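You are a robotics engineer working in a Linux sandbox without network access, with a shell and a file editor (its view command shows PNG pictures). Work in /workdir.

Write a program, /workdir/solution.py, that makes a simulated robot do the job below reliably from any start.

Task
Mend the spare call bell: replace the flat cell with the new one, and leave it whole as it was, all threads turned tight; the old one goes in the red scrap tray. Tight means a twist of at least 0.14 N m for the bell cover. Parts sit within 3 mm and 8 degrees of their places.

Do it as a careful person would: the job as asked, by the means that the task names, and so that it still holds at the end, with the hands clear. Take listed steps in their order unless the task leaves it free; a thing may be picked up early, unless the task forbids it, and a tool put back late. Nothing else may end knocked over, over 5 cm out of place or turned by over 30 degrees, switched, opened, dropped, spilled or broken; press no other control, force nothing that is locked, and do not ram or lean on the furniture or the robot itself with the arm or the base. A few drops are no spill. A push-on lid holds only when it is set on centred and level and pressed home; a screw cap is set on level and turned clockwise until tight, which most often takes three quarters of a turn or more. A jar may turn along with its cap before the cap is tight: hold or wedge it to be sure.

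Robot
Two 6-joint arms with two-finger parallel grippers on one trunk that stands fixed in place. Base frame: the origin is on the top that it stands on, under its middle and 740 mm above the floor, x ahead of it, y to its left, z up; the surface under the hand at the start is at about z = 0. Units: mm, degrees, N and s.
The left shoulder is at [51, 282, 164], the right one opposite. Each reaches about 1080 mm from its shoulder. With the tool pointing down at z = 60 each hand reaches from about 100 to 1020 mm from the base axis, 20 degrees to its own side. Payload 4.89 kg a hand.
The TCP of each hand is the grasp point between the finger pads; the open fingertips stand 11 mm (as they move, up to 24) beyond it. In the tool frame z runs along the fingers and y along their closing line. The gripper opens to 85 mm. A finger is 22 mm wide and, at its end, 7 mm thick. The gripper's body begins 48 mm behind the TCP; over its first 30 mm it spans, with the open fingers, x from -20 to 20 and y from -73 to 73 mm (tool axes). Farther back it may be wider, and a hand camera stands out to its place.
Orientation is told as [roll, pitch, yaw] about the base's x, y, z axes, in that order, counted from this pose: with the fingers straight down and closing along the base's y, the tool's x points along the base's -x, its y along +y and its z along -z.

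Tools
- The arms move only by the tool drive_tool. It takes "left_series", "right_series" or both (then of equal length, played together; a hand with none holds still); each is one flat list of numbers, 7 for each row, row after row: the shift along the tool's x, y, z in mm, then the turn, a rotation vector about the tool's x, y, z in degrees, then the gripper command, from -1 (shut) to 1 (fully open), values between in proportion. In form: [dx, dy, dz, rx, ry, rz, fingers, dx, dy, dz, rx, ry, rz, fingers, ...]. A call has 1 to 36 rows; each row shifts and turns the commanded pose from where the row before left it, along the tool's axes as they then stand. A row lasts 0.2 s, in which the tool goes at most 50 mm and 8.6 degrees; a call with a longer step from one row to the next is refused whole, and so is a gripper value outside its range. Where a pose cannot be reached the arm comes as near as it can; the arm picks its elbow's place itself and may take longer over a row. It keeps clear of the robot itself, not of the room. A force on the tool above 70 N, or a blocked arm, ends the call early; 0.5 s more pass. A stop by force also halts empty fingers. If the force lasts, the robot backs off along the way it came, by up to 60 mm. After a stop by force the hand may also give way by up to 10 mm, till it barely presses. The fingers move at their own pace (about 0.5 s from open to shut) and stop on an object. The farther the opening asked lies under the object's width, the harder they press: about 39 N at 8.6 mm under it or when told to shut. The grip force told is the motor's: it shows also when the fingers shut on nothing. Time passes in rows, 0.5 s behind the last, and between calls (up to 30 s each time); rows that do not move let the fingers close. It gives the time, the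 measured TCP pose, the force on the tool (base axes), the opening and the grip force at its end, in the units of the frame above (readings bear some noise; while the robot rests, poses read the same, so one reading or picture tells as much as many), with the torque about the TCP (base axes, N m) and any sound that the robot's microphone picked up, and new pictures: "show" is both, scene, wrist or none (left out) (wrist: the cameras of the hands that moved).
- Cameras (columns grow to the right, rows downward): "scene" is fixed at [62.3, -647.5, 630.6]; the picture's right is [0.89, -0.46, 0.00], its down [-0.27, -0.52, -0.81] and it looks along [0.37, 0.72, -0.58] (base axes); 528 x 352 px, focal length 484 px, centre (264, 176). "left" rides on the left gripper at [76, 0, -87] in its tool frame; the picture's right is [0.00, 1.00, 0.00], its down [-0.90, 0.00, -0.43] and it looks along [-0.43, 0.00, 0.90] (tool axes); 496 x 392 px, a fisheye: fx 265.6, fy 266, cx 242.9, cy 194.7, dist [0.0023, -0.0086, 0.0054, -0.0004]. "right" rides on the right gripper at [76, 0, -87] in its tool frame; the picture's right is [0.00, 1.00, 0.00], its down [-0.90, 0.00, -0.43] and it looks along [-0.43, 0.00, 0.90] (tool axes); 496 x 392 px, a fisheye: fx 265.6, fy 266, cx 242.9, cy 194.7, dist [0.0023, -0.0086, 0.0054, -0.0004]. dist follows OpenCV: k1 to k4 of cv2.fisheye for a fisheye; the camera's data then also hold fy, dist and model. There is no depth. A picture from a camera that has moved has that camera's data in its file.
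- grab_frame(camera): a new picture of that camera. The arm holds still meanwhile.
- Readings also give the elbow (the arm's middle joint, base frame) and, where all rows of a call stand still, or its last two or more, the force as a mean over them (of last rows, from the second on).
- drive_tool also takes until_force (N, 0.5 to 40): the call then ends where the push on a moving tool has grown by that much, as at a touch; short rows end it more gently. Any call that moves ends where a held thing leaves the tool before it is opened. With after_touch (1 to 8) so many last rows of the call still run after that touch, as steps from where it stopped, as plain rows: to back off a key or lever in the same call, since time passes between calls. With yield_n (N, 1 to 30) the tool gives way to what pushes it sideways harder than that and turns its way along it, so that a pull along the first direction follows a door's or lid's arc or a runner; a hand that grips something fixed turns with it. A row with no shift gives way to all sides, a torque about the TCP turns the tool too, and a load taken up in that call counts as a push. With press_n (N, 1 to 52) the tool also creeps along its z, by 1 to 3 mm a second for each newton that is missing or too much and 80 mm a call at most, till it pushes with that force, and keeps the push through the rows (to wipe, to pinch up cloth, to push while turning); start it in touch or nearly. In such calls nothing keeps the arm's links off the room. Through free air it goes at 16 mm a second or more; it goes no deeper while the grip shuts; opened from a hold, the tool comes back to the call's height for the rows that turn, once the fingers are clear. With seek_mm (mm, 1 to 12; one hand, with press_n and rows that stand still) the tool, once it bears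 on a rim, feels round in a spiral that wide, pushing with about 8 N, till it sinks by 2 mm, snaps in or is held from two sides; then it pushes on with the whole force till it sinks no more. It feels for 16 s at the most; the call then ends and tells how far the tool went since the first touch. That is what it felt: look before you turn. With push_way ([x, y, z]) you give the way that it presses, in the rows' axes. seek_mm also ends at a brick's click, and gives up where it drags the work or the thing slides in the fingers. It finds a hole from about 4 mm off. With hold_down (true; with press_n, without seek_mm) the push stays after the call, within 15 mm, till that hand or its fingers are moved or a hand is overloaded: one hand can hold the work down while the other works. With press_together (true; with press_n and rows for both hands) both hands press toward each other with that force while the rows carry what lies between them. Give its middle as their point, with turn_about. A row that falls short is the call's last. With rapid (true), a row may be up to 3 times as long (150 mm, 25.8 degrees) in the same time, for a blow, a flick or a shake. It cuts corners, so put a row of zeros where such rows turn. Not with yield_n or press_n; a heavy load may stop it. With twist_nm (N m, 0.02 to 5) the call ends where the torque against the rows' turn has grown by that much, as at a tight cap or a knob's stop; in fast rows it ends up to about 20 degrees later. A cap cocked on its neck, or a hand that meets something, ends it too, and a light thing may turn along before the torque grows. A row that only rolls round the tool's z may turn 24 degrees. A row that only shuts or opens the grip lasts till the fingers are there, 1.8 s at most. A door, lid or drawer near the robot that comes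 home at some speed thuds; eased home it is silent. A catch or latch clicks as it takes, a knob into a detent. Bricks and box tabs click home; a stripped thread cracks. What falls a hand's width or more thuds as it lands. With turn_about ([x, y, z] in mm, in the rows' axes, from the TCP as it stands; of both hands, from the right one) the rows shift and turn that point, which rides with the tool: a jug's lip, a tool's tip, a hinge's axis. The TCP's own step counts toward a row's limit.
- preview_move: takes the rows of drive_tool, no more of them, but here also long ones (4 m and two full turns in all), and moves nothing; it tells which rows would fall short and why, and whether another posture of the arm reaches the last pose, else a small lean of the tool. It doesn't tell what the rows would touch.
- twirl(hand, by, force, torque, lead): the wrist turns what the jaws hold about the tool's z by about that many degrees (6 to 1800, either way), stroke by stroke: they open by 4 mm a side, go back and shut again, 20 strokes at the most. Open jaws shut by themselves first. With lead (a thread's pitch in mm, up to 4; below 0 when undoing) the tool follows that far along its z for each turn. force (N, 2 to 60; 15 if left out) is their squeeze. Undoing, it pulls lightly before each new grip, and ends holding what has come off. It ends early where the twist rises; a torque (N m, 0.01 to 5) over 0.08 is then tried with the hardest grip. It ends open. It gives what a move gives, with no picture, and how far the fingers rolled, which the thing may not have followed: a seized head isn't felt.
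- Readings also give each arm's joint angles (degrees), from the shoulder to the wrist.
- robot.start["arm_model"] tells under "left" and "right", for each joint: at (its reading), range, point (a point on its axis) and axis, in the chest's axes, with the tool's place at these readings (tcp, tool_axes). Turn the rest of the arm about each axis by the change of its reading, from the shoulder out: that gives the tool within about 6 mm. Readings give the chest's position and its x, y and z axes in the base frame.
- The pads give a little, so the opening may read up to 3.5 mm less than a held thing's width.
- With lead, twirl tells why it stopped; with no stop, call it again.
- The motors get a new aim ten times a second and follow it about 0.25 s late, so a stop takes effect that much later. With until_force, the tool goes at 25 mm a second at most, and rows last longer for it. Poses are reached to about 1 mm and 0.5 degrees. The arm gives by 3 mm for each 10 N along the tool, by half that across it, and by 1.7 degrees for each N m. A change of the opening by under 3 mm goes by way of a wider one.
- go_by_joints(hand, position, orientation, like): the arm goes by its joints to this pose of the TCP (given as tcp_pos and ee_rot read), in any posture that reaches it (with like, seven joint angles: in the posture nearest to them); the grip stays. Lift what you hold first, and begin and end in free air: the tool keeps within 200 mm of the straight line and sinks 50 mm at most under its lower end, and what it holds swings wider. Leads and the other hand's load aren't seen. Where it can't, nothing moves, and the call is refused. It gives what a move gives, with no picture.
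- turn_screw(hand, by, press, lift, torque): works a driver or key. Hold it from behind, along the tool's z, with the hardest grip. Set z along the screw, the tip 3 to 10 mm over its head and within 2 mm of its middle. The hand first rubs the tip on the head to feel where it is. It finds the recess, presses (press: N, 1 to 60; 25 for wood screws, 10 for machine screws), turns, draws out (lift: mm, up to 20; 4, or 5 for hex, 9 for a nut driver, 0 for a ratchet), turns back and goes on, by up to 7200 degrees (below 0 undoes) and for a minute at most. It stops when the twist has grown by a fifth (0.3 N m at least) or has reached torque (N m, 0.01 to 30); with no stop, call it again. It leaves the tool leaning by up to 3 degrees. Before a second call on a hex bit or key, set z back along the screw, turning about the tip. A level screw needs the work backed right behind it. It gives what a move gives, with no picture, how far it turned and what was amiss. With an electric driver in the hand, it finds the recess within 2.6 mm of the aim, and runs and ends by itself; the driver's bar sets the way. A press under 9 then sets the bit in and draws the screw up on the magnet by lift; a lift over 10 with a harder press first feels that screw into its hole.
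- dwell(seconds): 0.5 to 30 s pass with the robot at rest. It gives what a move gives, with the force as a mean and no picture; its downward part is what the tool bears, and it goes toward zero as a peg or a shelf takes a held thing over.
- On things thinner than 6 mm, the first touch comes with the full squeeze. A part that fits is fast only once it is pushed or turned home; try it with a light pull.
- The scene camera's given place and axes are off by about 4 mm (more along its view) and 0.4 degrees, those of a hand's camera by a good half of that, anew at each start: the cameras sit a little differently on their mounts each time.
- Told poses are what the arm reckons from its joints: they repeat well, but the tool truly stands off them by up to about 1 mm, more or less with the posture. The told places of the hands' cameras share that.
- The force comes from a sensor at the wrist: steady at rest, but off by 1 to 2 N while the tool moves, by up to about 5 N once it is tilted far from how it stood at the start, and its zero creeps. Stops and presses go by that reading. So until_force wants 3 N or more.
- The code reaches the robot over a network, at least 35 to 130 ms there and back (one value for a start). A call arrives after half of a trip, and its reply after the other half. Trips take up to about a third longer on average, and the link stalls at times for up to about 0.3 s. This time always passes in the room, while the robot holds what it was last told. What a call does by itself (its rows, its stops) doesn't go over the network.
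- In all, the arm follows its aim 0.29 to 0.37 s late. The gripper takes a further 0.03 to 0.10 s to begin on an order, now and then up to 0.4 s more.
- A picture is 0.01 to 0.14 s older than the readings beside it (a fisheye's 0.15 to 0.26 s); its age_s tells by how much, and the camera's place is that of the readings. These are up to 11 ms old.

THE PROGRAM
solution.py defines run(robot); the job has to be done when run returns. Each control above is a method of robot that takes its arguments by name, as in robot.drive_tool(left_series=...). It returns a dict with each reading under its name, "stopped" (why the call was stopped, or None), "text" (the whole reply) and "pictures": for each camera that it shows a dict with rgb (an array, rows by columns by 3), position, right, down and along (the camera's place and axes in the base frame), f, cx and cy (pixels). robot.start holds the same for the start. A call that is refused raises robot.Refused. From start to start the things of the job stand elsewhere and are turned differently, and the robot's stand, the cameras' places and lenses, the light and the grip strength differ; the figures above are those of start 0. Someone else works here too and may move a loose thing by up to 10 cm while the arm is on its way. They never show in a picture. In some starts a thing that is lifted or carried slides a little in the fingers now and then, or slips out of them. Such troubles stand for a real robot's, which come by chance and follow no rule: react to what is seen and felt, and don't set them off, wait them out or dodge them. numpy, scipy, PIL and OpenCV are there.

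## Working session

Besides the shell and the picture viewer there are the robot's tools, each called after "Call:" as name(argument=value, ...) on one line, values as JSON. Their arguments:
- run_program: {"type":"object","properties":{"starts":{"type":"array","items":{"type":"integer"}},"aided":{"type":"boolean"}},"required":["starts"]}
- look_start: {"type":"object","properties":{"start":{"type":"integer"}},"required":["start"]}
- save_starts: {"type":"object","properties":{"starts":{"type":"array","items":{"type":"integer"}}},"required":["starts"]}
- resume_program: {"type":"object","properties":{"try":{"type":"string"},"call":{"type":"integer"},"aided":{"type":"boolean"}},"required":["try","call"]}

Start 0 reads:
clock: 0.0
left_tcp_pos: [499.3, 255.7, 337.0]
left_ee_rot: [0.0, 0.0, 0.0]
left_force: [0.0, 0.0, 0.0]
left_moment: [0.0, 0.0, 0.0]
left_gripper_width: 85.1
left_grasp_force: 0.1
left_joint angles: [3.9, -5.7, 0.0, 96.9, 91.2, 90.0, 3.9]
left_elbow: [17.1, 415.8, 587.0]
right_tcp_pos: [544.6, -134.9, 334.2]
right_ee_rot: [0.0, 0.0, 0.0]
right_force: [0.0, 0.0, 0.0]
right_moment: [0.0, 0.0, 0.0]
right_gripper_width: 85.1
right_grasp_force: 0.1
right_joint angles: [16.7, 7.3, 0.0, 84.1, 91.4, 90.0, 16.7]
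right_elbow: [110.0, -397.8, 586.0]
chest position: [0.0, -0.1, 163.9]
chest axes: [[1.0, 0.0, 0.0], [0.0, 1.0, 0.0], [0.0, 0.0, 1.0]]
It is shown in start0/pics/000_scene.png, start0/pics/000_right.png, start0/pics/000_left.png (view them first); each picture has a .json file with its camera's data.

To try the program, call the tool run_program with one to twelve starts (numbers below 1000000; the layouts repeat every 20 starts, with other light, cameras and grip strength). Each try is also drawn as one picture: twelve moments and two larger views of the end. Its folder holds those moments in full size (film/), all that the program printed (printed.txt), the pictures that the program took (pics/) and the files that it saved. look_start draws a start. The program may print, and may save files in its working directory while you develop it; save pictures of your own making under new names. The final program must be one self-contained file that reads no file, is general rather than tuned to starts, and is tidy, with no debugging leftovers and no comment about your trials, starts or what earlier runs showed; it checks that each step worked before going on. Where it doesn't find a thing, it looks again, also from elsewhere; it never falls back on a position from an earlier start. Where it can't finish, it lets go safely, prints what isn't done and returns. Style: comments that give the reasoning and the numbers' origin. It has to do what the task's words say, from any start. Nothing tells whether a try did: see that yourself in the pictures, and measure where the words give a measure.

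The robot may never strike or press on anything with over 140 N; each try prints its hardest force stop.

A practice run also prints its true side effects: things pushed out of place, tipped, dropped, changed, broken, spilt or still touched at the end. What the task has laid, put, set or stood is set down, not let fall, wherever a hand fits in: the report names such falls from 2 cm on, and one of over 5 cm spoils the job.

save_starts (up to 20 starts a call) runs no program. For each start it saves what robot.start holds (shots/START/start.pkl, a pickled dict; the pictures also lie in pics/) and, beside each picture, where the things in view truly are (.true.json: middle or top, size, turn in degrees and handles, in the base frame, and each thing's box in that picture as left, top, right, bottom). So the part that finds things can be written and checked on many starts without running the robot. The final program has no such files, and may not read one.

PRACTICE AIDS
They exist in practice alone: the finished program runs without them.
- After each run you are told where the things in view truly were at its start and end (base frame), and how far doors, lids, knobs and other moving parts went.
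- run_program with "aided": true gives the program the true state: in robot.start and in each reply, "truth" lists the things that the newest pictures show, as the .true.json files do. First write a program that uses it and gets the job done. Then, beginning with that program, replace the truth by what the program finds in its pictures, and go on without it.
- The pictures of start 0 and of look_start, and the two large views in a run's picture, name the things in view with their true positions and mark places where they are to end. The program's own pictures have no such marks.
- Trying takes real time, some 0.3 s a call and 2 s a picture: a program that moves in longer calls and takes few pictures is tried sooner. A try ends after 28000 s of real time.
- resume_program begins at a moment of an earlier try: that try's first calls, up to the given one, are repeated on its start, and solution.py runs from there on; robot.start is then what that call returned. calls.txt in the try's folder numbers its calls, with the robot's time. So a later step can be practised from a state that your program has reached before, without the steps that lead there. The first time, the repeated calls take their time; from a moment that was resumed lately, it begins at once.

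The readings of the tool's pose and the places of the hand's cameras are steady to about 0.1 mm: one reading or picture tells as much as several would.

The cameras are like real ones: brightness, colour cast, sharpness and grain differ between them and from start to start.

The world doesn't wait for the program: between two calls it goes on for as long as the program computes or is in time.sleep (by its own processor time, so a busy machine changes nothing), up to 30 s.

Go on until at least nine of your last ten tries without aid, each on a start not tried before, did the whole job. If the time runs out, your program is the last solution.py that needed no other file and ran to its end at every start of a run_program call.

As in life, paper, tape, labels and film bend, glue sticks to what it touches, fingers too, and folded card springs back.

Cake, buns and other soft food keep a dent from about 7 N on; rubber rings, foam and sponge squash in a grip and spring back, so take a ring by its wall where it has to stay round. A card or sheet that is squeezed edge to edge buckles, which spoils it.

```bash
cd /workdir && ls -laR . | head -50 && cat start0/pics/*.json && nproc && python3 -V
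```

```text
.:
total 16
drwxr-xr-x  4 agent agent 4096 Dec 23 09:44 .
drwxr-xr-x 22 root  root  4096 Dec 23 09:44 ..
drwxr-xr-x  2 agent agent 4096 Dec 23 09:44 pics
drwxr-xr-x  3 agent agent 4096 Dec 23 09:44 start0

./pics:
total 8
drwxr-xr-x 2 agent agent 4096 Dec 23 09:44 .
drwxr-xr-x 4 agent agent 4096 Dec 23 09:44 ..

./start0:
total 12
drwxr-xr-x 3 agent agent 4096 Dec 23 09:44 .
drwxr-xr-x 4 agent agent 4096 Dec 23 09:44 ..
drwxr-xr-x 2 agent agent 4096 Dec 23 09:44 pics

./start0/pics:
total 720
drwxr-xr-x 2 agent agent   4096 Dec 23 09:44 .
drwxr-xr-x 3 agent agent   4096 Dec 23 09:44 ..
-rw-r--r-- 1 agent agent    269 Jan  1  1970 000_left.json
-rw-r--r-- 1 agent agent 214889 Jan  1  1970 000_left.png
-rw-r--r-- 1 agent agent    270 Jan  1  1970 000_right.json
-rw-r--r-- 1 agent agent 261022 Jan  1  1970 000_right.png
-rw-r--r-- 1 agent agent    195 Jan  1  1970 000_scene.json
-rw-r--r-- 1 agent agent 237427 Jan  1  1970 000_scene.png
{"position": [423.7, 256.1, 423.9], "right": [0.0014, 1.0, 0.0006], "down": [0.9029, -0.0015, 0.4298], "along": [0.4298, -0.0001, -0.9029], "f": 265.6, "cx": 242.9, "cy": 194.7, "fy": 266.0, "dist": [0.0023, -0.0086, 0.0054, -0.0004], "model": "fisheye", "age_s": 0.21}{"position": [468.9, -136.0, 421.8], "right": [0.0004, 1.0, 0.0014], "down": [0.9028, -0.0009, 0.4301], "along": [0.4301, 0.0011, -0.9028], "f": 265.6, "cx": 242.9, "cy": 194.7, "fy": 266.0, "dist": [0.0023, -0.0086, 0.0054, -0.0004], "model": "fisheye", "age_s": 0.184}{"position": [62.3, -647.5, 630.6], "right": [0.8886, -0.4587, 0.0], "down": [-0.2673, -0.5178, -0.8127], "along": [0.3728, 0.7221, -0.5827], "f": 483.6, "cx": 264.0, "cy": 176.0, "age_s": 0.085}2
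Python 3.13.15
```

View /workdir/start0/pics/000_scene.png

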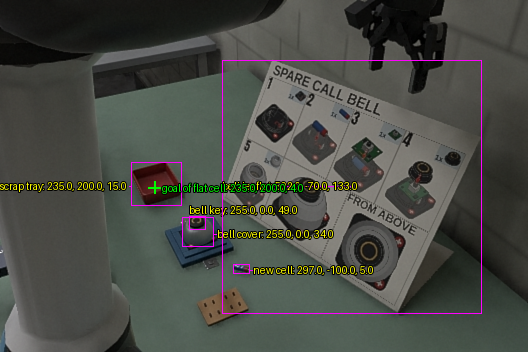

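View /workdir/start0/pics/000_right.png

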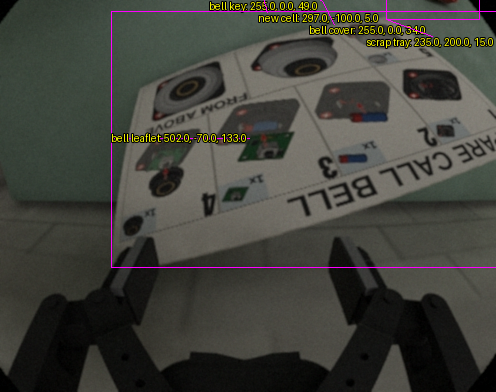

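View /workdir/start0/pics/000_left.png

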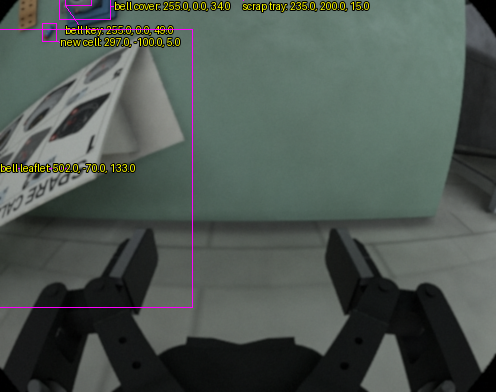

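Call:
save_starts(starts=[0,1,2,3,4,5,6,7,8,9,10,11,12,13,14,15,16,17,18,19])

```text
shots/0: start.pkl, pics/000_scene.true.json, pics/000_right.true.json, pics/000_left.true.json
shots/1: start.pkl, pics/000_scene.true.json, pics/000_right.true.json, pics/000_left.true.json
shots/2: start.pkl, pics/000_scene.true.json, pics/000_right.true.json, pics/000_left.true.json
shots/3: start.pkl, pics/000_scene.true.json, pics/000_right.true.json, pics/000_left.true.json
shots/4: start.pkl, pics/000_scene.true.json, pics/000_right.true.json, pics/000_left.true.json
shots/5: start.pkl, pics/000_scene.true.json, pics/000_right.true.json, pics/000_left.true.json
shots/6: start.pkl, pics/000_scene.true.json, pics/000_right.true.json, pics/000_left.true.json
shots/7: start.pkl, pics/000_scene.true.json, pics/000_right.true.json, pics/000_left.true.json
shots/8: start.pkl, pics/000_scene.true.json, pics/000_right.true.json, pics/000_left.true.json
shots/9: start.pkl, pics/000_scene.true.json, pics/000_right.true.json, pics/000_left.true.json
shots/10: start.pkl, pics/000_scene.true.json, pics/000_right.true.json, pics/000_left.true.json
shots/11: start.pkl, pics/000_scene.true.json, pics/000_right.true.json, pics/000_left.true.json
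shots/12: start.pkl, pics/000_scene.true.json, pics/000_right.true.json, pics/000_left.true.json
shots/13: start.pkl, pics/000_scene.true.json, pics/000_right.true.json, pics/000_left.true.json
shots/14: start.pkl, pics/000_scene.true.json, pics/000_right.true.json, pics/000_left.true.json
shots/15: start.pkl, pics/000_scene.true.json, pics/000_right.true.json, pics/000_left.true.json
shots/16: start.pkl, pics/000_scene.true.json, pics/000_right.true.json, pics/000_left.true.json
shots/17: start.pkl, pics/000_scene.true.json, pics/000_right.true.json, pics/000_left.true.json
shots/18: start.pkl, pics/000_scene.true.json, pics/000_right.true.json, pics/000_left.true.json
shots/19: start.pkl, pics/000_scene.true.json, pics/000_right.true.json, pics/000_left.true.json
```

```bash
cd /workdir && ls -R shots/0 && cat shots/0/pics/000_scene.true.json; echo; python3 -c "
import pickle,json
s=pickle.load(open('shots/0/start.pkl','rb'))
for k,v in s.items():
    if k=='pictures':
        for c,p in v.items(): print(c,{a:(b if a!='rgb' else b.shape) for a,b in p.items()})
    else: print(k,v)
for i in range(20):
    t=json.load(open(f'shots/{i}/pics/000_scene.true.json'))
    print(i,t if i==1 else '')
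"
```

```text
shots/0:
pics
start.pkl

shots/0/pics:
000_left.json
000_left.png
000_left.true.json
000_right.json
000_right.png
000_right.true.json
000_scene.json
000_scene.png
000_scene.true.json
{"time_s": 0.0, "things": [{"name": "bell key", "centre": [255.0, 0.0, 49.0], "size": [35.0, 33.0, 14.0], "yaw": -90.0, "tilt": 0, "foot_top_z": [42.0, 56.0], "box": [189, 216, 205, 229]}, {"name": "new cell", "centre": [297.0, -100.0, 5.0], "size": [28.0, 10.0, 10.0], "yaw": -45.0, "tilt": 0, "foot_top_z": [0.0, 10.0], "box": [233, 264, 249, 273]}, {"name": "bell cover", "centre": [255.0, 0.0, 34.0], "size": [57.0, 57.0, 28.0], "yaw": -90.0, "tilt": 0, "foot_top_z": [20.0, 48.0], "box": [182, 217, 213, 246]}, {"name": "red scrap tray", "top": [235.0, 200.0, 4.0], "size": [88.0, 68.0], "yaw": -90.0}, {"name": "bell leaflet", "centre": [502.0, -70.0, 133.0], "size": [420.0, 193.0, 265.0], "yaw": -71.0, "tilt": 0, "foot_top_z": [0.0, 265.0], "box": [222, 60, 481, 313]}, {"name": "scrap tray", "centre": [235.0, 200.0, 15.0], "size": [100.0, 80.0, 30.0], "yaw": -90.0, "tilt": 0, "foot_top_z": [0.0, 30.0], "box": [131, 162, 181, 205]}]}
stopped None
text clock: 0.0
left_tcp_pos: [499.3, 255.7, 337.0]
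left_ee_rot: [0.0, 0.0, 0.0]
left_force: [0.0, 0.0, 0.0]
left_moment: [0.0, 0.0, 0.0]
left_gripper_width: 85.1
left_grasp_force: 0.1
left_joint angles: [3.9, -5.7, 0.0, 96.9, 91.2, 90.0, 3.9]
left_elbow: [17.1, 415.8, 587.0]
right_tcp_pos: [544.6, -134.9, 334.2]
right_ee_rot: [0.0, 0.0, 0.0]
right_force: [0.0, 0.0, 0.0]
right_moment: [0.0, 0.0, 0.0]
right_gripper_width: 85.1
right_grasp_force: 0.1
right_joint angles: [16.7, 7.3, 0.0, 84.1, 91.4, 90.0, 16.7]
right_elbow: [110.0, -397.8, 586.0]
chest position: [0.0, -0.1, 163.9]
chest axes: [[1.0, 0.0, 0.0], [0.0, 1.0, 0.0], [0.0, 0.0, 1.0]]
clock 0.0
left_tcp_pos [499.3, 255.7, 337.0]
left_ee_rot [0.0, 0.0, 0.0]
left_force [0.0, 0.0, 0.0]
left_moment [0.0, 0.0, 0.0]
left_gripper_width 85.1
left_grasp_force 0.1
left_joint angles [3.9, -5.7, 0.0, 96.9, 91.2, 90.0, 3.9]
left_elbow [17.1, 415.8, 587.0]
right_tcp_pos [544.6, -134.9, 334.2]
right_ee_rot [0.0, 0.0, 0.0]
right_force [0.0, 0.0, 0.0]
right_moment [0.0, 0.0, 0.0]
right_gripper_width 85.1
right_grasp_force 0.1
right_joint angles [16.7, 7.3, 0.0, 84.1, 91.4, 90.0, 16.7]
right_elbow [110.0, -397.8, 586.0]
chest position [0.0, -0.1, 163.9]
chest axes [[1.0, 0.0, 0.0], [0.0, 1.0, 0.0], [0.0, 0.0, 1.0]]
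scene {'position': array([  62.3, -647.5,  630.6]), 'right': array([ 0.8886, -0.4587,  0.    ]), 'down': array([-0.2673, -0.5178, -0.8127]), 'along': array([ 0.3728,  0.7221, -0.5827]), 'f': 483.6, 'cx': 264.0, 'cy': 176.0, 'age_s': 0.085, 'rgb': (352, 528, 3)}
right {'position': array([ 468.9, -136. ,  421.8]), 'right': array([4.0e-04, 1.0e+00, 1.4e-03]), 'down': array([ 9.028e-01, -9.000e-04,  4.301e-01]), 'along': array([ 0.4301,  0.0011, -0.9028]), 'f': 265.6, 'cx': 242.9, 'cy': 194.7, 'fy': 266.0, 'dist': array([ 0.0023, -0.0086,  0.0054, -0.0004]), 'model': 'fisheye', 'age_s': 0.184, 'rgb': (392, 496, 3)}
left {'position': array([423.7, 256.1, 423.9]), 'right': array([1.4e-03, 1.0e+00, 6.0e-04]), 'down': array([ 0.9029, -0.0015,  0.4298]), 'along': array([ 4.298e-01, -1.000e-04, -9.029e-01]), 'f': 265.6, 'cx': 242.9, 'cy': 194.7, 'fy': 266.0, 'dist': array([ 0.0023, -0.0086,  0.0054, -0.0004]), 'model': 'fisheye', 'age_s': 0.21, 'rgb': (392, 496, 3)}
arm_model {'left': {'at': [3.92, -5.73, 0.0, 96.89, 91.16, 89.99, 3.88], 'range': [[-170.0, 170.0], [-95.0, 112.0], [0.0, 0.0], [2.0, 164.0], [-66.0, 273.0], [-170.0, 170.0], [-175.0, 175.0]], 'point': [[60.0, 420.0, 0.0], [50.6, 282.3, 0.0], [50.6, 282.3, 0.0], [17.2, 415.9, 422.9], [408.2, 389.1, 415.0], [399.5, 262.4, 415.0], [499.3, 255.5, 315.0]], 'axis': [[0.0, 0.0, -1.0], [0.0684, 0.9977, 0.0], [0.0, 0.0, 0.0], [0.0684, 0.9977, 0.0], [-0.0684, -0.9977, 0.0], [0.9977, -0.0684, 0.0], [0.0, 0.0003, 1.0]], 'slides': [False, False, False, False, False, False, False], 'tcp': [499.3, 255.5, 172.9], 'tool_axes': [[-1.0, 0.0008, 0.0], [0.0008, 1.0, -0.0003], [0.0, -0.0003, -1.0]]}, 'right': {'at': [16.67, 7.28, 0.0, 84.09, 91.38, 89.98, 16.66], 'range': [[-170.0, 170.0], [-95.0, 112.0], [0.0, 0.0], [2.0, 164.0], [-66.0,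 273.0], [-170.0, 170.0], [-175.0, 175.0]], 'point': [[60.0, -420.0, 0.0], [20.4, -287.8, 0.0], [20.4, -287.8, 0.0], [109.6, -397.8, 421.6], [485.0, -285.4, 412.3], [448.6, -163.8, 412.3], [544.4, -135.0, 312.3]], 'axis': [[0.0, 0.0, 1.0], [-0.2869, 0.958, 0.0], [0.0, 0.0, 0.0], [-0.2869, 0.958, 0.0], [0.2869, -0.958, 0.0], [-0.958, -0.2869, -0.0003], [0.0002, 0.0004, -1.0]], 'slides': [False, False, False, False, False, False, False], 'tcp': [544.4, -135.0, 170.3], 'tool_axes': [[-1.0, -0.0002, -0.0002], [-0.0002, 1.0, 0.0004], [0.0002, 0.0004, -1.0]]}}
0 
1 {'time_s': 0.0, 'things': [{'name': 'bell key', 'centre': [255.0, -100.0, 49.0], 'size': [35.0, 33.0, 14.0], 'yaw': -90.0, 'tilt': 0, 'foot_top_z': [42.0, 56.0], 'box': [243, 220, 258, 232]}, {'name': 'new cell', 'centre': [389.0, -158.0, 5.0], 'size': [28.0, 10.0, 10.0], 'yaw': 157.0, 'tilt': 0, 'foot_top_z': [0.0, 10.0], 'box': [223, 198, 231, 208]}, {'name': 'bell cover', 'centre': [255.0, -100.0, 34.0], 'size': [57.0, 57.0, 28.0], 'yaw': -90.0, 'tilt': 0, 'foot_top_z': [20.0, 48.0], 'box': [237, 222, 265, 247]}, {'name': 'red scrap tray', 'top': [235.0, 100.0, 4.0], 'size': [88.0, 68.0], 'yaw': -90.0}, {'name': 'bell leaflet', 'centre': [556.0, -164.0, 133.0], 'size': [420.0, 193.0, 265.0], 'yaw': -91.0, 'tilt': 0, 'foot_top_z': [0.0, 265.0], 'box': [128, 48, 268, 223]}, {'name': 'scrap tray', 'centre': [235.0, 100.0, 15.0], 'size': [100.0, 80.0, 30.0], 'yaw': -90.0, 'tilt': 0, 'foot_top_z': [0.0, 30.0], 'box': [165, 270, 215, 334]}]}
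2 
3 
4 
5 
6 
7 
8 
9 
10 
11 
12 
13 
14 
15 
16 
17 
18 
19 
```

```bash
cd /workdir && python3 -c "
from PIL import Image
W=Image.new('RGB',(528*4,352*5))
for i in range(20):
    W.paste(Image.open(f'shots/{i}/pics/000_scene.png'),((i%4)*528,(i//4)*352))
W.save('all_scene.png')
"
```

```text
(no output)
```

View /workdir/all_scene.png

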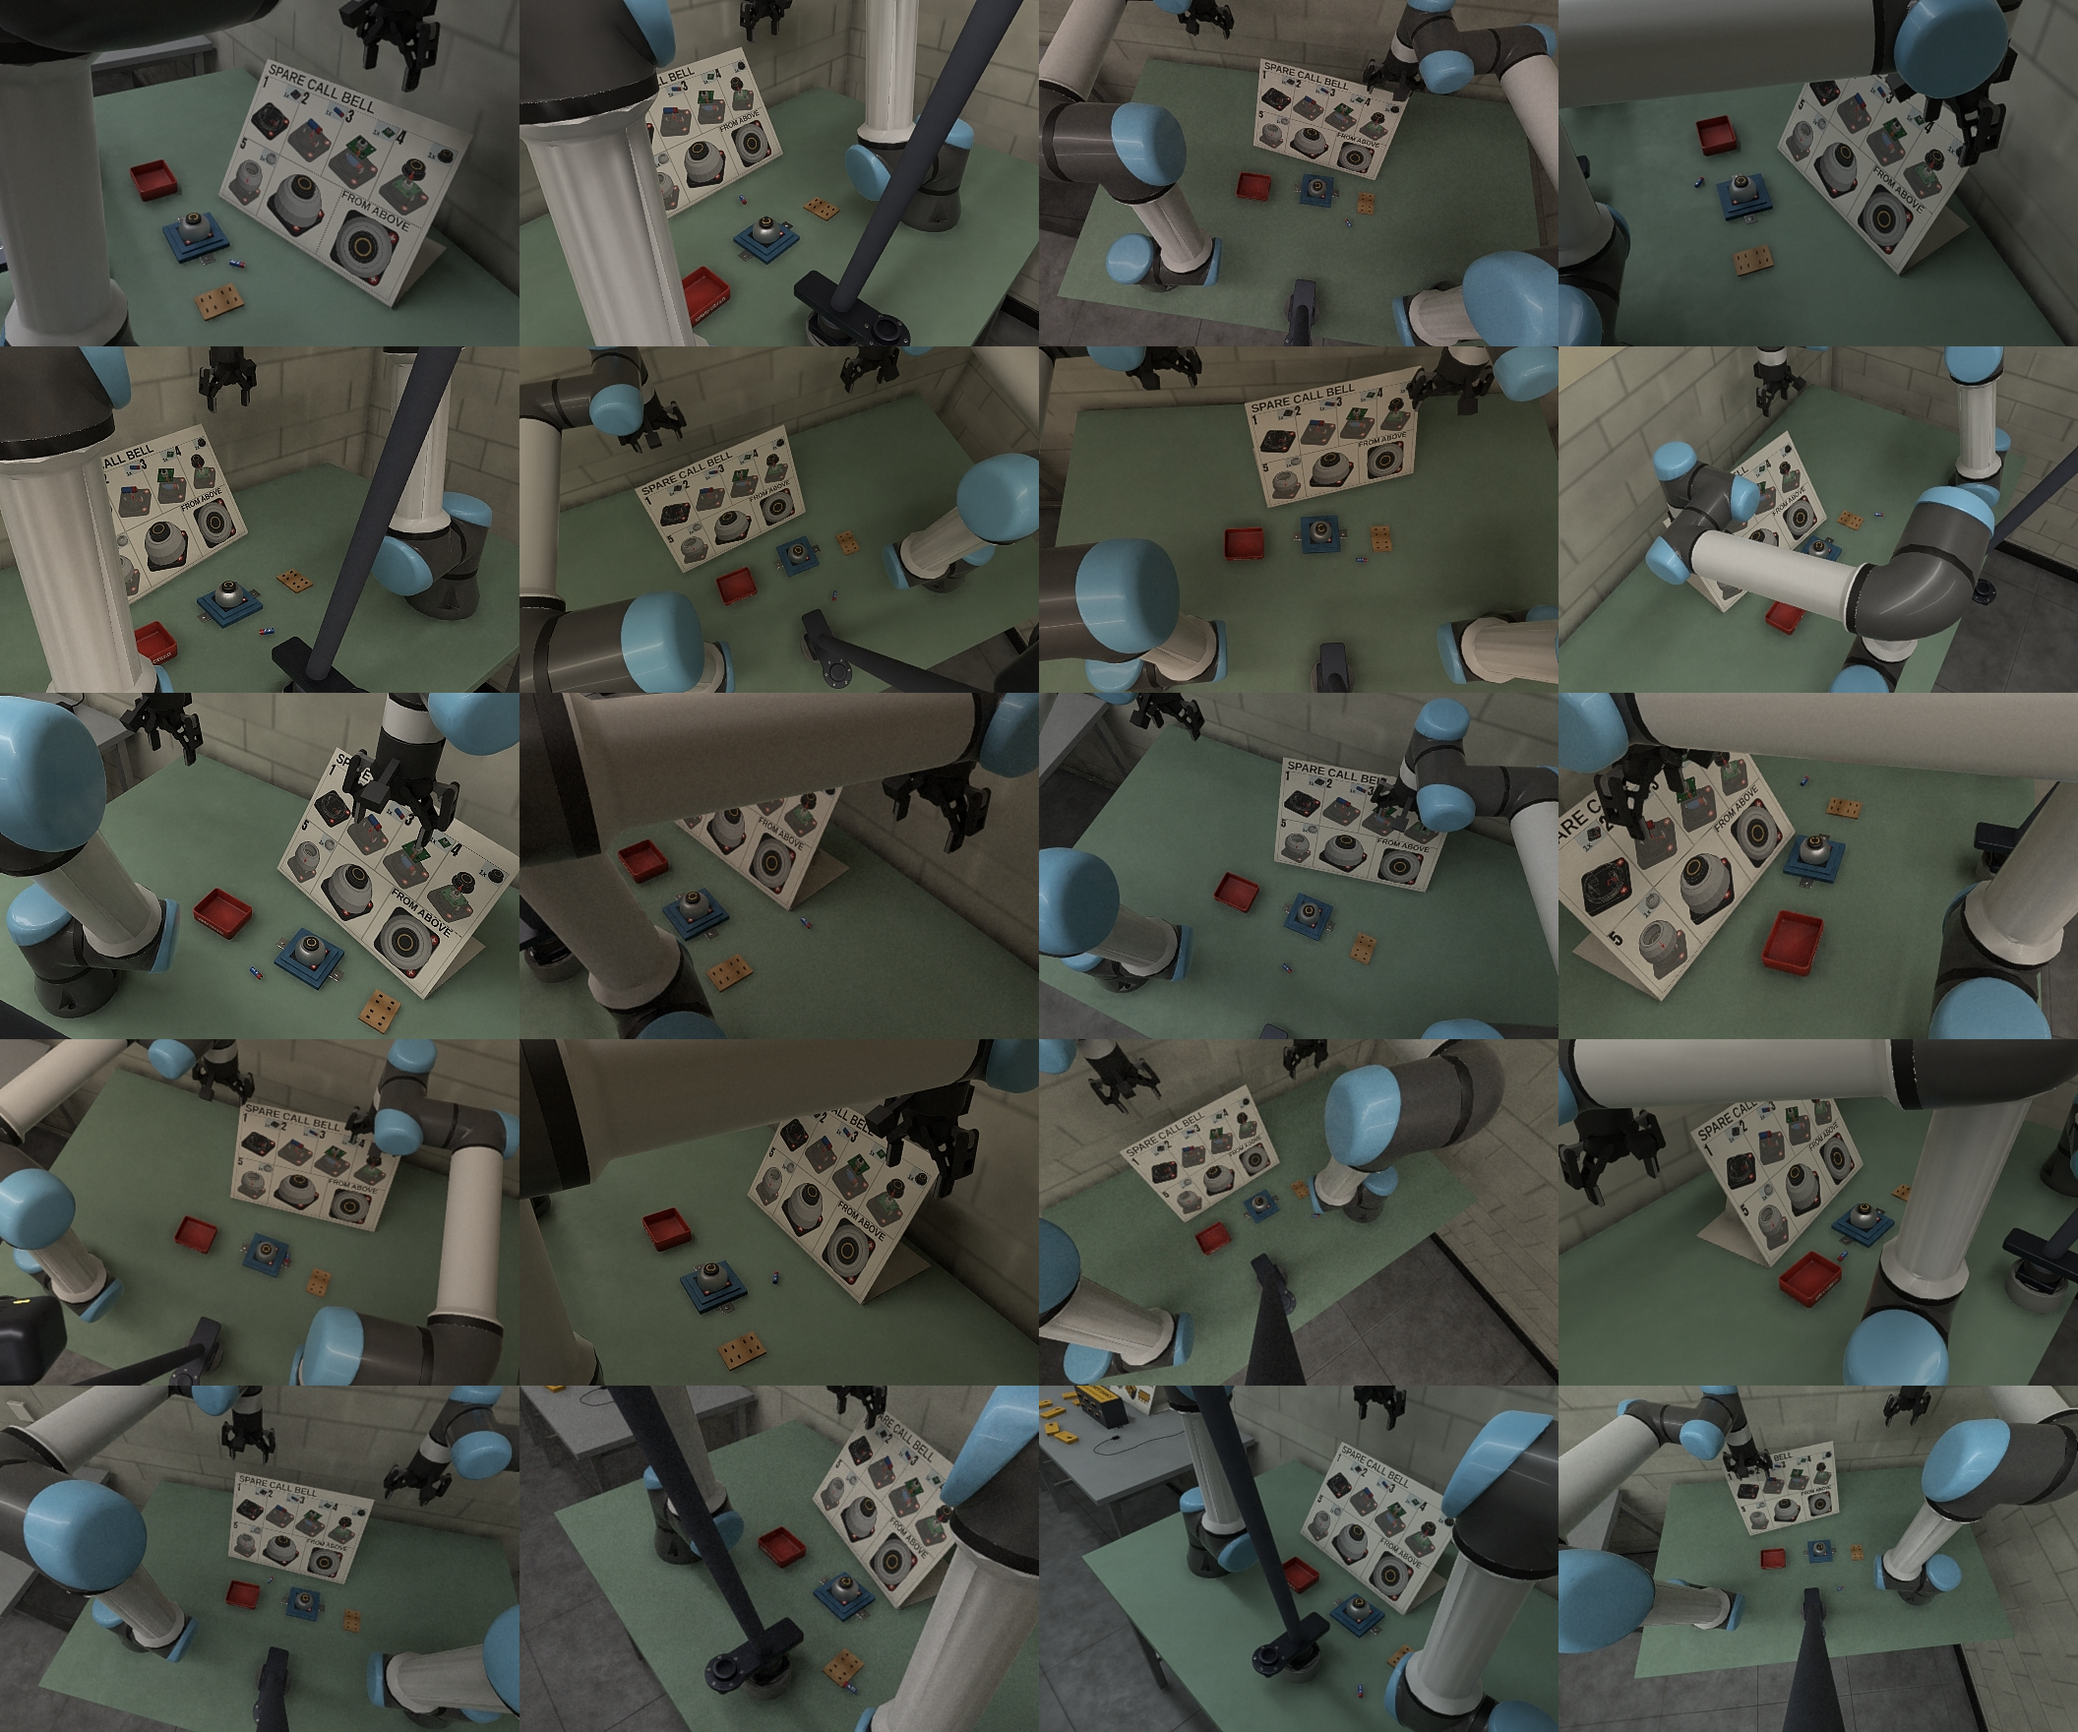

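```bash
cd /workdir && python3 -c "
import pickle,json
for i in range(20):
    d={}
    for c in ['scene','left','right']:
        t=json.load(open(f'shots/{i}/pics/000_{c}.true.json'))
        for th in t['things']: d[th['name']]=th
    s=pickle.load(open(f'shots/{i}/start.pkl','rb'))
    print(i,' | '.join(f\"{k}:{v.get('centre',v.get('top'))} {v['yaw']}\" for k,v in sorted(d.items()) if k not in('red scrap tray',)))
    print('    ',s['left_tcp_pos'],s['right_tcp_pos'],s['left_ee_rot'],s['right_ee_rot'],s['chest position'],s['pictures']['scene']['position'],s['pictures']['scene']['f'],s['pictures']['right']['f'],s['pictures']['right']['rgb'].shape,s['pictures']['scene']['rgb'].shape, s['arm_model']['right']['point'][0])
"
```

```text
0 bell cover:[255.0, 0.0, 34.0] -90.0 | bell key:[255.0, 0.0, 49.0] -90.0 | bell leaflet:[502.0, -70.0, 133.0] -71.0 | new cell:[297.0, -100.0, 5.0] -45.0 | scrap tray:[235.0, 200.0, 15.0] -90.0
     [499.3, 255.7, 337.0] [544.6, -134.9, 334.2] [0.0, 0.0, 0.0] [0.0, 0.0, 0.0] [0.0, -0.1, 163.9] [  62.3 -647.5  630.6] 483.6 265.6 (392, 496, 3) (352, 528, 3) [60.0, -420.0, 0.0]
1 bell cover:[255.0, -100.0, 34.0] -90.0 | bell key:[255.0, -100.0, 49.0] -90.0 | bell leaflet:[556.0, -164.0, 133.0] -91.0 | new cell:[389.0, -158.0, 5.0] 157.0 | scrap tray:[235.0, 100.0, 15.0] -90.0
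     [553.4, 91.7, 299.6] [631.4, -477.4, 269.3] [0.0, 0.0, 0.0] [0.0, -0.1, -0.1] [-0.1, -0.1, 163.9] [-237.4  385.6  650.2] 450.3 265.6 (392, 496, 3) (352, 528, 3) [60.0, -420.0, 0.0]
2 bell cover:[355.0, 0.0, 34.0] -90.0 | bell foot:[355.0, 0.0, 24.0] -90.0 | bell key:[355.0, 0.0, 49.0] -90.0 | bell leaflet:[545.0, 8.0, 133.0] -99.0 | cell rest:[335.0, -160.0, 5.0] -90.0 | new cell:[264.0, -110.0, 5.0] 40.0
     [686.6, 359.6, 279.4] [542.6, -142.1, 311.4] [0.0, 0.0, -0.1] [0.1, -0.1, -0.1] [0.1, 0.1, 163.8] [ 31.7  25.6 998.7] 331.0 265.6 (392, 496, 3) (352, 528, 3) [60.0, -420.0, 0.0]
3 bell cover:[355.0, -100.0, 34.0] -90.0 | bell foot:[355.0, -100.0, 24.0] -90.0 | bell key:[355.0, -100.0, 49.0] -90.0 | bell leaflet:[613.0, -153.0, 133.0] -74.0 | new cell:[272.0, -27.0, 5.0] 52.0 | scrap tray:[335.0, 100.0, 15.0] -90.0
     [465.7, 87.8, 348.9] [602.7, -394.6, 354.5] [0.0, 0.1, 0.0] [-0.1, 0.0, 0.0] [-0.2, -0.0, 163.9] [ 291.5 -776.9  770.5] 483.6 265.6 (392, 496, 3) (352, 528, 3) [60.0, -420.0, 0.0]
4 bell cover:[305.0, -50.0, 34.0] -90.0 | bell foot:[305.0, -50.0, 24.0] -90.0 | bell key:[305.0, -50.0, 49.0] -90.0 | bell leaflet:[561.0, -22.0, 133.0] -77.0 | cell rest:[285.0, -210.0, 5.0] -90.0 | new cell:[194.0, -61.0, 5.0] 63.0 | scrap tray:[285.0, 150.0, 15.0] -90.0
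     [528.4, 189.6, 281.4] [598.1, -259.4, 318.5] [0.0, 0.1, 0.0] [0.0, 0.1, 0.1] [0.0, -0.1, 164.0] [-347.7  357.1  644.7] 483.6 265.6 (392, 496, 3) (352, 528, 3) [60.0, -420.0, 0.0]
5 bell cover:[255.0, -50.0, 34.0] -90.0 | bell key:[255.0, -50.0, 49.0] -90.0 | bell leaflet:[454.0, 84.0, 133.0] -84.0 | new cell:[103.0, -99.0, 5.0] 143.0
     [524.2, 200.5, 356.8] [521.4, -345.1, 333.6] [0.0, 0.0, -0.1] [0.0, 0.0, 0.0] [-0.0, -0.0, 164.1] [ -69.6  148.6 1030.7] 367.3 265.6 (392, 496, 3) (352, 528, 3) [60.0, -420.0, 0.0]
6 bell cover:[355.0, 0.0, 34.0] -90.0 | bell foot:[355.0, 0.0, 24.0] -90.0 | bell key:[355.0, 0.0, 49.0] -90.0 | bell leaflet:[575.0, -49.0, 133.0] -78.0 | cell rest:[335.0, -160.0, 5.0] -90.0 | new cell:[280.0, -102.0, 5.0] -94.0 | scrap tray:[335.0, 200.0, 15.0] -90.0
     [598.2, 313.2, 328.2] [509.5, -234.3, 338.6] [0.0, 0.0, 0.0] [0.1, -0.1, -0.1] [0.0, -0.1, 164.0] [  32.1   76.6 1003.5] 403.4 265.6 (392, 496, 3) (352, 528, 3) [60.0, -420.0, 0.0]
7 bell cover:[355.0, 50.0, 34.0] -90.0 | bell foot:[355.0, 50.0, 24.0] -90.0 | bell key:[355.0, 50.0, 49.0] -90.0 | bell leaflet:[535.0, 106.0, 133.0] -101.0 | cell rest:[335.0, -110.0, 5.0] -90.0 | new cell:[269.0, -172.0, 5.0] -158.0 | scrap tray:[335.0, 250.0, 15.0] -90.0
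     [502.9, 315.3, 257.5] [630.4, -184.4, 271.1] [0.0, 0.0, 0.0] [0.0, 0.0, 0.0] [0.1, -0.1, 163.9] [ -14.8  722.5 1131.3] 483.6 265.6 (392, 496, 3) (352, 528, 3) [60.0, -420.0, 0.0]
8 bell cover:[355.0, 100.0, 34.0] -90.0 | bell foot:[355.0, 100.0, 24.0] -90.0 | bell key:[355.0, 100.0, 49.0] -90.0 | bell leaflet:[551.0, 61.0, 133.0] -106.0 | cell rest:[335.0, -60.0, 5.0] -90.0 | new cell:[266.0, 162.0, 5.0] -102.0 | scrap tray:[335.0, 300.0, 15.0] -90.0
     [429.1, 485.1, 285.4] [387.9, 19.3, 356.1] [0.0, 0.0, 0.0] [0.0, 0.0, 0.1] [0.1, 0.2, 164.1] [-119.3 -134.2  783.1] 483.6 265.6 (392, 496, 3) (352, 528, 3) [60.0, -420.0, 0.0]
9 bell cover:[255.0, -50.0, 34.0] -90.0 | bell foot:[255.0, -50.0, 24.0] -90.0 | bell key:[255.0, -50.0, 49.0] -90.0 | bell leaflet:[481.0, 65.0, 133.0] -83.0 | cell rest:[235.0, -210.0, 5.0] -90.0 | new cell:[418.0, -202.0, 5.0] -92.0 | scrap tray:[235.0, 150.0, 15.0] -90.0
     [541.6, 146.5, 294.7] [485.9, -366.5, 311.6] [0.0, 0.0, 0.0] [-0.1, 0.0, 0.0] [-0.1, 0.2, 164.0] [   3.3 -667.9  713. ] 483.6 265.6 (392, 496, 3) (352, 528, 3) [60.0, -420.0, 0.0]
10 bell cover:[355.0, 50.0, 34.0] -90.0 | bell foot:[355.0, 50.0, 24.0] -90.0 | bell key:[355.0, 50.0, 49.0] -90.0 | bell leaflet:[599.0, 15.0, 133.0] -79.0 | cell rest:[335.0, -110.0, 5.0] -90.0 | new cell:[210.0, 45.0, 5.0] -108.0 | scrap tray:[335.0, 250.0, 15.0] -90.0
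     [531.9, 450.2, 342.0] [555.7, -75.3, 275.4] [0.0, 0.0, 0.0] [0.1, 0.0, 0.0] [-0.0, 0.3, 164.0] [  48.7  -64.1 1014.3] 409.7 265.6 (392, 496, 3) (352, 528, 3) [60.0, -420.0, 0.0]
11 bell cover:[355.0, 50.0, 34.0] -90.0 | bell foot:[355.0, 50.0, 24.0] -90.0 | bell key:[355.0, 50.0, 49.0] -90.0 | bell leaflet:[552.0, 174.0, 133.0] -102.0 | cell rest:[335.0, -110.0, 5.0] -90.0 | new cell:[444.0, -174.0, 5.0] -100.0 | scrap tray:[335.0, 250.0, 15.0] -90.0
     [488.3, 276.7, 301.3] [551.3, -101.7, 329.4] [-0.1, 0.1, 0.1] [0.0, -0.1, 0.1] [0.0, 0.0, 164.0] [178.2 656.7 703.3] 483.6 265.6 (392, 496, 3) (352, 528, 3) [60.0, -420.0, 0.0]
12 bell cover:[305.0, -50.0, 34.0] -90.0 | bell foot:[305.0, -50.0, 24.0] -90.0 | bell key:[305.0, -50.0, 49.0] -90.0 | bell leaflet:[551.0, -88.0, 133.0] -83.0 | cell rest:[285.0, -210.0, 5.0] -90.0 | new cell:[316.0, -109.0, 9.0] -172.0 | scrap tray:[285.0, 150.0, 15.0] -90.0
     [540.1, 151.9, 323.8] [516.2, -220.1, 356.0] [0.0, 0.1, -0.1] [0.0, 0.0, 0.0] [-0.2, -0.0, 163.9] [ -99.4 -186.7 1249. ] 483.6 265.6 (392, 496, 3) (352, 528, 3) [60.0, -420.0, 0.0]
13 bell cover:[355.0, -50.0, 34.0] -90.0 | bell foot:[355.0, -50.0, 24.0] -90.0 | bell key:[355.0, -50.0, 49.0] -90.0 | bell leaflet:[660.0, -19.0, 133.0] -87.0 | cell rest:[335.0, -210.0, 5.0] -90.0 | new cell:[471.0, -92.0, 5.0] 54.0 | scrap tray:[335.0, 150.0, 15.0] -90.0
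     [544.7, 135.2, 351.3] [573.6, -298.2, 332.6] [0.0, 0.0, 0.0] [0.0, -0.1, 0.0] [-0.0, 0.1, 164.3] [ 125.4 -671.7  690.5] 483.6 265.6 (392, 496, 3) (352, 528, 3) [60.0, -420.0, 0.0]
14 bell cover:[255.0, -100.0, 34.0] -90.0 | bell key:[255.0, -100.0, 49.0] -90.0 | bell leaflet:[460.0, -40.0, 133.0] -86.0 | cell rest:[235.0, -260.0, 5.0] -90.0 | new cell:[113.0, -248.0, 5.0] -121.0
     [558.9, 49.1, 328.8] [478.0, -436.0, 268.2] [0.0, 0.0, 0.0] [0.0, -0.1, 0.0] [-0.1, 0.0, 164.2] [-112.7  -30.7  837. ] 247.6 265.6 (392, 496, 3) (352, 528, 3) [60.0, -420.0, 0.0]
15 bell cover:[355.0, 50.0, 34.0] -90.0 | bell foot:[355.0, 50.0, 24.0] -90.0 | bell key:[355.0, 50.0, 49.0] -90.0 | bell leaflet:[551.0, 80.0, 133.0] -80.0 | cell rest:[335.0, -110.0, 5.0] -90.0 | new cell:[331.0, 155.0, 5.0] 95.0 | scrap tray:[335.0, 250.0, 15.0] -90.0
     [519.7, 455.7, 267.4] [552.7, -92.4, 303.4] [0.0, 0.1, 0.0] [0.1, 0.0, 0.0] [-0.0, 0.1, 164.0] [-69.  715.  686.6] 483.6 265.6 (392, 496, 3) (352, 528, 3) [60.0, -420.0, 0.0]
16 bell cover:[255.0, -50.0, 34.0] -90.0 | bell foot:[255.0, -50.0, 24.0] -90.0 | bell key:[255.0, -50.0, 49.0] -90.0 | bell leaflet:[462.0, 30.0, 133.0] -92.0 | cell rest:[235.0, -210.0, 5.0] -90.0 | new cell:[315.0, 74.0, 5.0] -20.0 | scrap tray:[235.0, 150.0, 15.0] -90.0
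     [525.5, 193.8, 327.9] [500.2, -254.4, 295.9] [-0.1, 0.0, -0.1] [0.0, 0.0, -0.1] [-0.1, -0.0, 164.1] [-93.9  15.6 847.2] 274.4 265.6 (392, 496, 3) (352, 528, 3) [60.0, -420.0, 0.0]
17 bell cover:[255.0, 50.0, 34.0] -90.0 | bell foot:[255.0, 50.0, 24.0] -90.0 | bell key:[255.0, 50.0, 49.0] -90.0 | bell leaflet:[467.0, 131.0, 133.0] -105.0 | new cell:[110.0, -118.0, 8.0] 108.0 | scrap tray:[235.0, 250.0, 15.0] -90.0
     [481.0, 288.8, 263.9] [557.0, -67.1, 265.6] [0.0, -0.1, -0.1] [0.1, -0.1, 0.0] [0.1, -0.1, 164.0] [-231.2 -337.   749.3] 437.0 265.6 (392, 496, 3) (352, 528, 3) [60.0, -420.0, 0.0]
18 bell cover:[205.0, 0.0, 34.0] -90.0 | bell foot:[205.0, 0.0, 24.0] -90.0 | bell key:[205.0, 0.0, 49.0] -90.0 | bell leaflet:[403.0, 120.0, 133.0] -95.0 | cell rest:[185.0, -160.0, 5.0] -90.0 | new cell:[49.0, -142.0, 5.0] -138.0
     [507.9, 238.7, 346.2] [515.8, -220.4, 247.6] [0.0, -0.1, -0.1] [0.0, 0.0, -0.1] [-0.1, 0.1, 163.9] [-348.8 -375.5  793.8] 408.1 265.6 (392, 496, 3) (352, 528, 3) [60.0, -420.0, 0.0]
19 bell cover:[255.0, -50.0, 34.0] -90.0 | bell foot:[255.0, -50.0, 24.0] -90.0 | bell key:[255.0, -50.0, 49.0] -90.0 | bell leaflet:[496.0, 64.0, 133.0] -79.0 | new cell:[83.0, -116.0, 5.0] -68.0 | scrap tray:[235.0, 150.0, 15.0] -90.0
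     [446.2, 163.1, 270.2] [612.9, -381.5, 302.9] [0.0, 0.0, 0.1] [-0.2, 0.0, 0.0] [-0.0, -0.0, 164.1] [-103.7   -5.4  837.2] 213.4 265.6 (392, 496, 3) (352, 528, 3) [60.0, -420.0, 0.0]
```

```bash
mkdir -p /workdir/dev && cd /workdir && cat > dev/lib0.py <<'EOF'
import numpy as np, cv2, pickle, time
from scipy.spatial.transform import Rotation as Rot
R0 = np.diag([-1.0, 1.0, -1.0])
def rot(rpy): return Rot.from_euler('xyz', rpy, degrees=True).as_matrix() @ R0
def gcmd(w): return float(np.clip(w/42.5-1, -1, 1))
class Bot:
    def __init__(s, robot):
        s.r = robot; s.last = robot.start; s.g = {'left':1.0,'right':1.0}; s.n=0
    def pose(s, h): return np.array(s.last[h+'_tcp_pos'],float), rot(s.last[h+'_ee_rot'])
    def rows(s, h, way, g=None, step=40., turn=8., start=None):
        p,R = start or s.pose(h); out=[]
        g = s.g[h] if g is None else g
        for (q,Q) in way:
            q=np.array(q,float)
            rv = Rot.from_matrix(R.T@Q).as_rotvec(degrees=True)
            n = int(max(1,np.ceil(np.linalg.norm(q-p)/step),np.ceil(np.linalg.norm(rv)/turn)))
            d=(q-p)/n
            for i in range(n):
                out.append(list(R.T@d)+list(rv/n)+[g])
                R = R@Rot.from_rotvec(rv/n,degrees=True).as_matrix()
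            p=q
        return out
    def drive(s,h,rows,**k):
        for i in range(0,len(rows),36):
            s.last = s.r.drive_tool(**{h+'_series':[float(v) for r in rows[i:i+36] for v in r]},**k)
            s.g[h]=rows[min(i+35,len(rows)-1)][6]
            if s.last['stopped']: print('STOP',s.last['stopped']); break
        return s.last
    def go(s,h,p,R=None,w=None,step=40.,turn=8.,**k):
        if R is None: R=s.pose(h)[1]
        elif np.shape(R)==(3,): R=rot(R)
        r=s.drive(h,s.rows(h,[(p,R)],None if w is None else gcmd(w),step,turn),**k)
        s.say(h,'go %s'%np.round(p,1))
        return r
    def grip(s,h,w,n=1):
        r=s.drive(h,[[0]*6+[gcmd(w)]]*n); s.say(h,'grip %s'%w); return r
    def say(s,h,t=''):
        l=s.last
        print(t,'| t',l['clock'],l[h+'_tcp_pos'],l[h+'_ee_rot'],'F',l[h+'_force'],'M',l[h+'_moment'],'w',l[h+'_gripper_width'],l[h+'_grasp_force'], [x for x in l['text'].split('\n') if not x.startswith(('left_','right_','chest','clock'))])
    def snap(s,c,name=None):
        r=s.r.grab_frame(camera=c); p=r['pictures'][c]
        s.n+=1
        if name:
            d=dict(p); d['reading']={k:v for k,v in r.items() if k not in('pictures',)}
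            pickle.dump(d,open(name+'.pkl','wb'))
        return p
EOF
cat > dev/e1.py <<'EOF'
def run(robot):
    b=Bot(robot)
    h='right'
    b.go(h,[300,-135,334],[0,0,0])
    b.go(h,[300,0,200],[0,0,0])
    b.snap(h,'a1')
    b.go(h,[280,0,90],[0,0,0])
    b.snap(h,'a2')
    b.go(h,[270,0,90],[0,25,0])
    b.snap(h,'a3')
    b.go(h,[255,0,90],[0,0,45])
    b.snap(h,'a4')
    b.go(h,[270,-160,60],[0,0,0])
    b.snap(h,'a5')
    b.go(h,[310,-100,40],[0,0,0])
    b.snap(h,'a6')
    # leaflet
    c=np.array([502,-70,133.]); yaw=19
    u=np.array([np.cos(np.radians(yaw)),np.sin(np.radians(yaw)),0]); v=np.array([-u[1],u[0],0])
    b.go(h,[300,-100,200],[0,0,0])
    for k,(s_,z) in enumerate([(140,190),(50,190),(-50,190),(-140,190),(-140,90),(0,110),(140,110)]):
        back={190:75,110:125,90:135}[z]
        b.go(h,c*[1,1,0]-u*back+v*s_+[0,0,z+25],[0,-35,yaw])
        b.snap(h,'l%d'%k)
    b.go(h,[300,-100,300],[0,0,0])
EOF
cat dev/lib0.py dev/e1.py > solution.py
```

```text
(no output)
```

Call:
run_program(starts=[0], aided=true)

```text
start 0: the program ran to its end; ended at 25 s after 29 calls; force stops 0; side effects: none; picture: runs/002_start0/film.png
truly, at the start (base frame, mm): bell key middle [255.0, 0.0, 49.0], turned -90.0 degrees; new cell middle [297.0, -100.0, 5.0], turned -45.0 degrees; bell cover middle [255.0, 0.0, 34.0], turned -90.0 degrees; red scrap tray top [235.0, 200.0, 4.0], turned -90.0 degrees; bell leaflet middle [502.0, -70.0, 133.0], turned -71.0 degrees; scrap tray middle [235.0, 200.0, 15.0], turned -90.0 degrees
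truly, at the end (base frame, mm): bell key middle [255.0, 0.0, 49.0], turned -90.0 degrees; new cell middle [297.0, -100.0, 5.0], turned -45.0 degrees; bell cover middle [255.0, 0.0, 34.0], turned -90.0 degrees; red scrap tray top [235.0, 200.0, 4.0], turned -90.0 degrees; bell leaflet middle [502.0, -70.0, 133.0], turned -71.0 degrees; bell foot middle [255.0, 0.0, 24.0], turned -90.0 degrees; cell rest middle [235.0, -160.0, 5.0], turned -90.0 degrees; scrap tray middle [235.0, 200.0, 15.0], turned -90.0 degrees
[270   0  90] | t 6.5 [269.9, 0.5, 89.9] [0.3, 25.0, 0.2] F [0.4, 0.3, 0.8] M [-0.1, 0.01, 0.02] w 85.1 0.0 ["right joints allow a turn about the tool's z of: [140.0, -210.0]"]
go [255   0  90] | t 8.6 [255.8, 0.2, 90.1] [-0.1, 0.2, 44.9] F [0.7, -0.4, -0.7] M [0.06, 0.12, 0.0] w 85.1 0.0 ["right joints allow a turn about the tool's z of: [170.0, -170.0]"]
go [ 270 -160   60] | t 10.5 [269.7, -160.4, 58.8] [0.2, 0.0, 0.0] F [0.2, 0.6, -0.1] M [-0.11, 0.02, 0.02] w 85.1 0.1 ["right joints allow a turn about the tool's z of: [140.0, -200.0]"]
go [ 310 -100   40] | t 11.6 [310.0, -100.1, 40.4] [-0.1, 0.1, 0.0] F [0.0, 0.2, -0.1] M [-0.03, 0.0, -0.01] w 85.1 0.1 ["right joints allow a turn about the tool's z of: [140.0, -200.0]"]
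go [ 300 -100  200] | t 13.1 [299.8, -100.3, 199.8] [0.3, -0.1, 0.0] F [-0.3, 0.3, -0.6] M [-0.03, -0.08, -0.01] w 85.1 0.2 ["right joints allow a turn about the tool's z of: [140.0, -200.0]"]
go [385.5  38.  215. ] | t 14.9 [384.8, 39.0, 214.9] [-0.4, -34.6, 19.3] F [0.9, -0.2, -1.1] M [0.12, -0.02, 0.01] w 85.1 0.1 ["right joints allow a turn about the tool's z of: [150.0, -200.0]"]
go [414.8 -47.1 215. ] | t 16.2 [415.0, -47.6, 215.0] [0.1, -35.1, 19.2] F [0.2, 0.2, -1.7] M [0.07, -0.14, -0.03] w 85.1 0.0 ["right joints allow a turn about the tool's z of: [160.0, -180.0]"]
go [ 447.4 -141.7  215. ] | t 17.5 [446.9, -141.8, 214.5] [0.2, -35.2, 18.7] F [0.6, 0.7, -2.0] M [0.0, -0.09, -0.04] w 85.1 0.1 ["right joints allow a turn about the tool's z of: [170.0, -170.0]"]
go [ 476.7 -226.8  215. ] | t 18.8 [477.1, -227.4, 215.5] [0.0, -34.9, 19.1] F [0.7, 0.6, -1.2] M [0.02, -0.03, -0.03] w 85.1 0.1 ["right joints allow a turn about the tool's z of: [180.0, -160.0]"]
go [ 419.9 -246.3  115. ] | t 20.3 [420.3, -245.5, 114.9] [-0.2, -35.1, 19.1] F [0.4, 0.3, -1.5] M [0.06, -0.09, 0.01] w 85.1 0.0 ["right joints allow a turn about the tool's z of: [190.0, -150.0]"]
go [ 383.8 -110.7  135. ] | t 21.8 [383.5, -110.6, 134.8] [-0.4, -35.1, 19.0] F [0.0, -0.1, -1.3] M [0.12, -0.12, 0.01] w 85.1 0.0 ["right joints allow a turn about the tool's z of: [160.0, -180.0]"]
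go [338.2  21.7 135. ] | t 23.5 [337.9, 21.6, 135.7] [0.5, -35.0, 18.8] F [0.3, 0.4, -0.9] M [0.05, -0.07, -0.03] w 85.1 0.0 ["right joints allow a turn about the tool's z of: [140.0, -200.0]"]
go [ 300 -100  300] | t 25.4 [300.3, -100.0, 301.2] [0.4, 0.0, 0.1] F [-0.2, 0.5, -1.5] M [-0.09, -0.01, 0.02] w 85.1 0.0 ["right joints allow a turn about the tool's z of: [140.0, -200.0]"]
```

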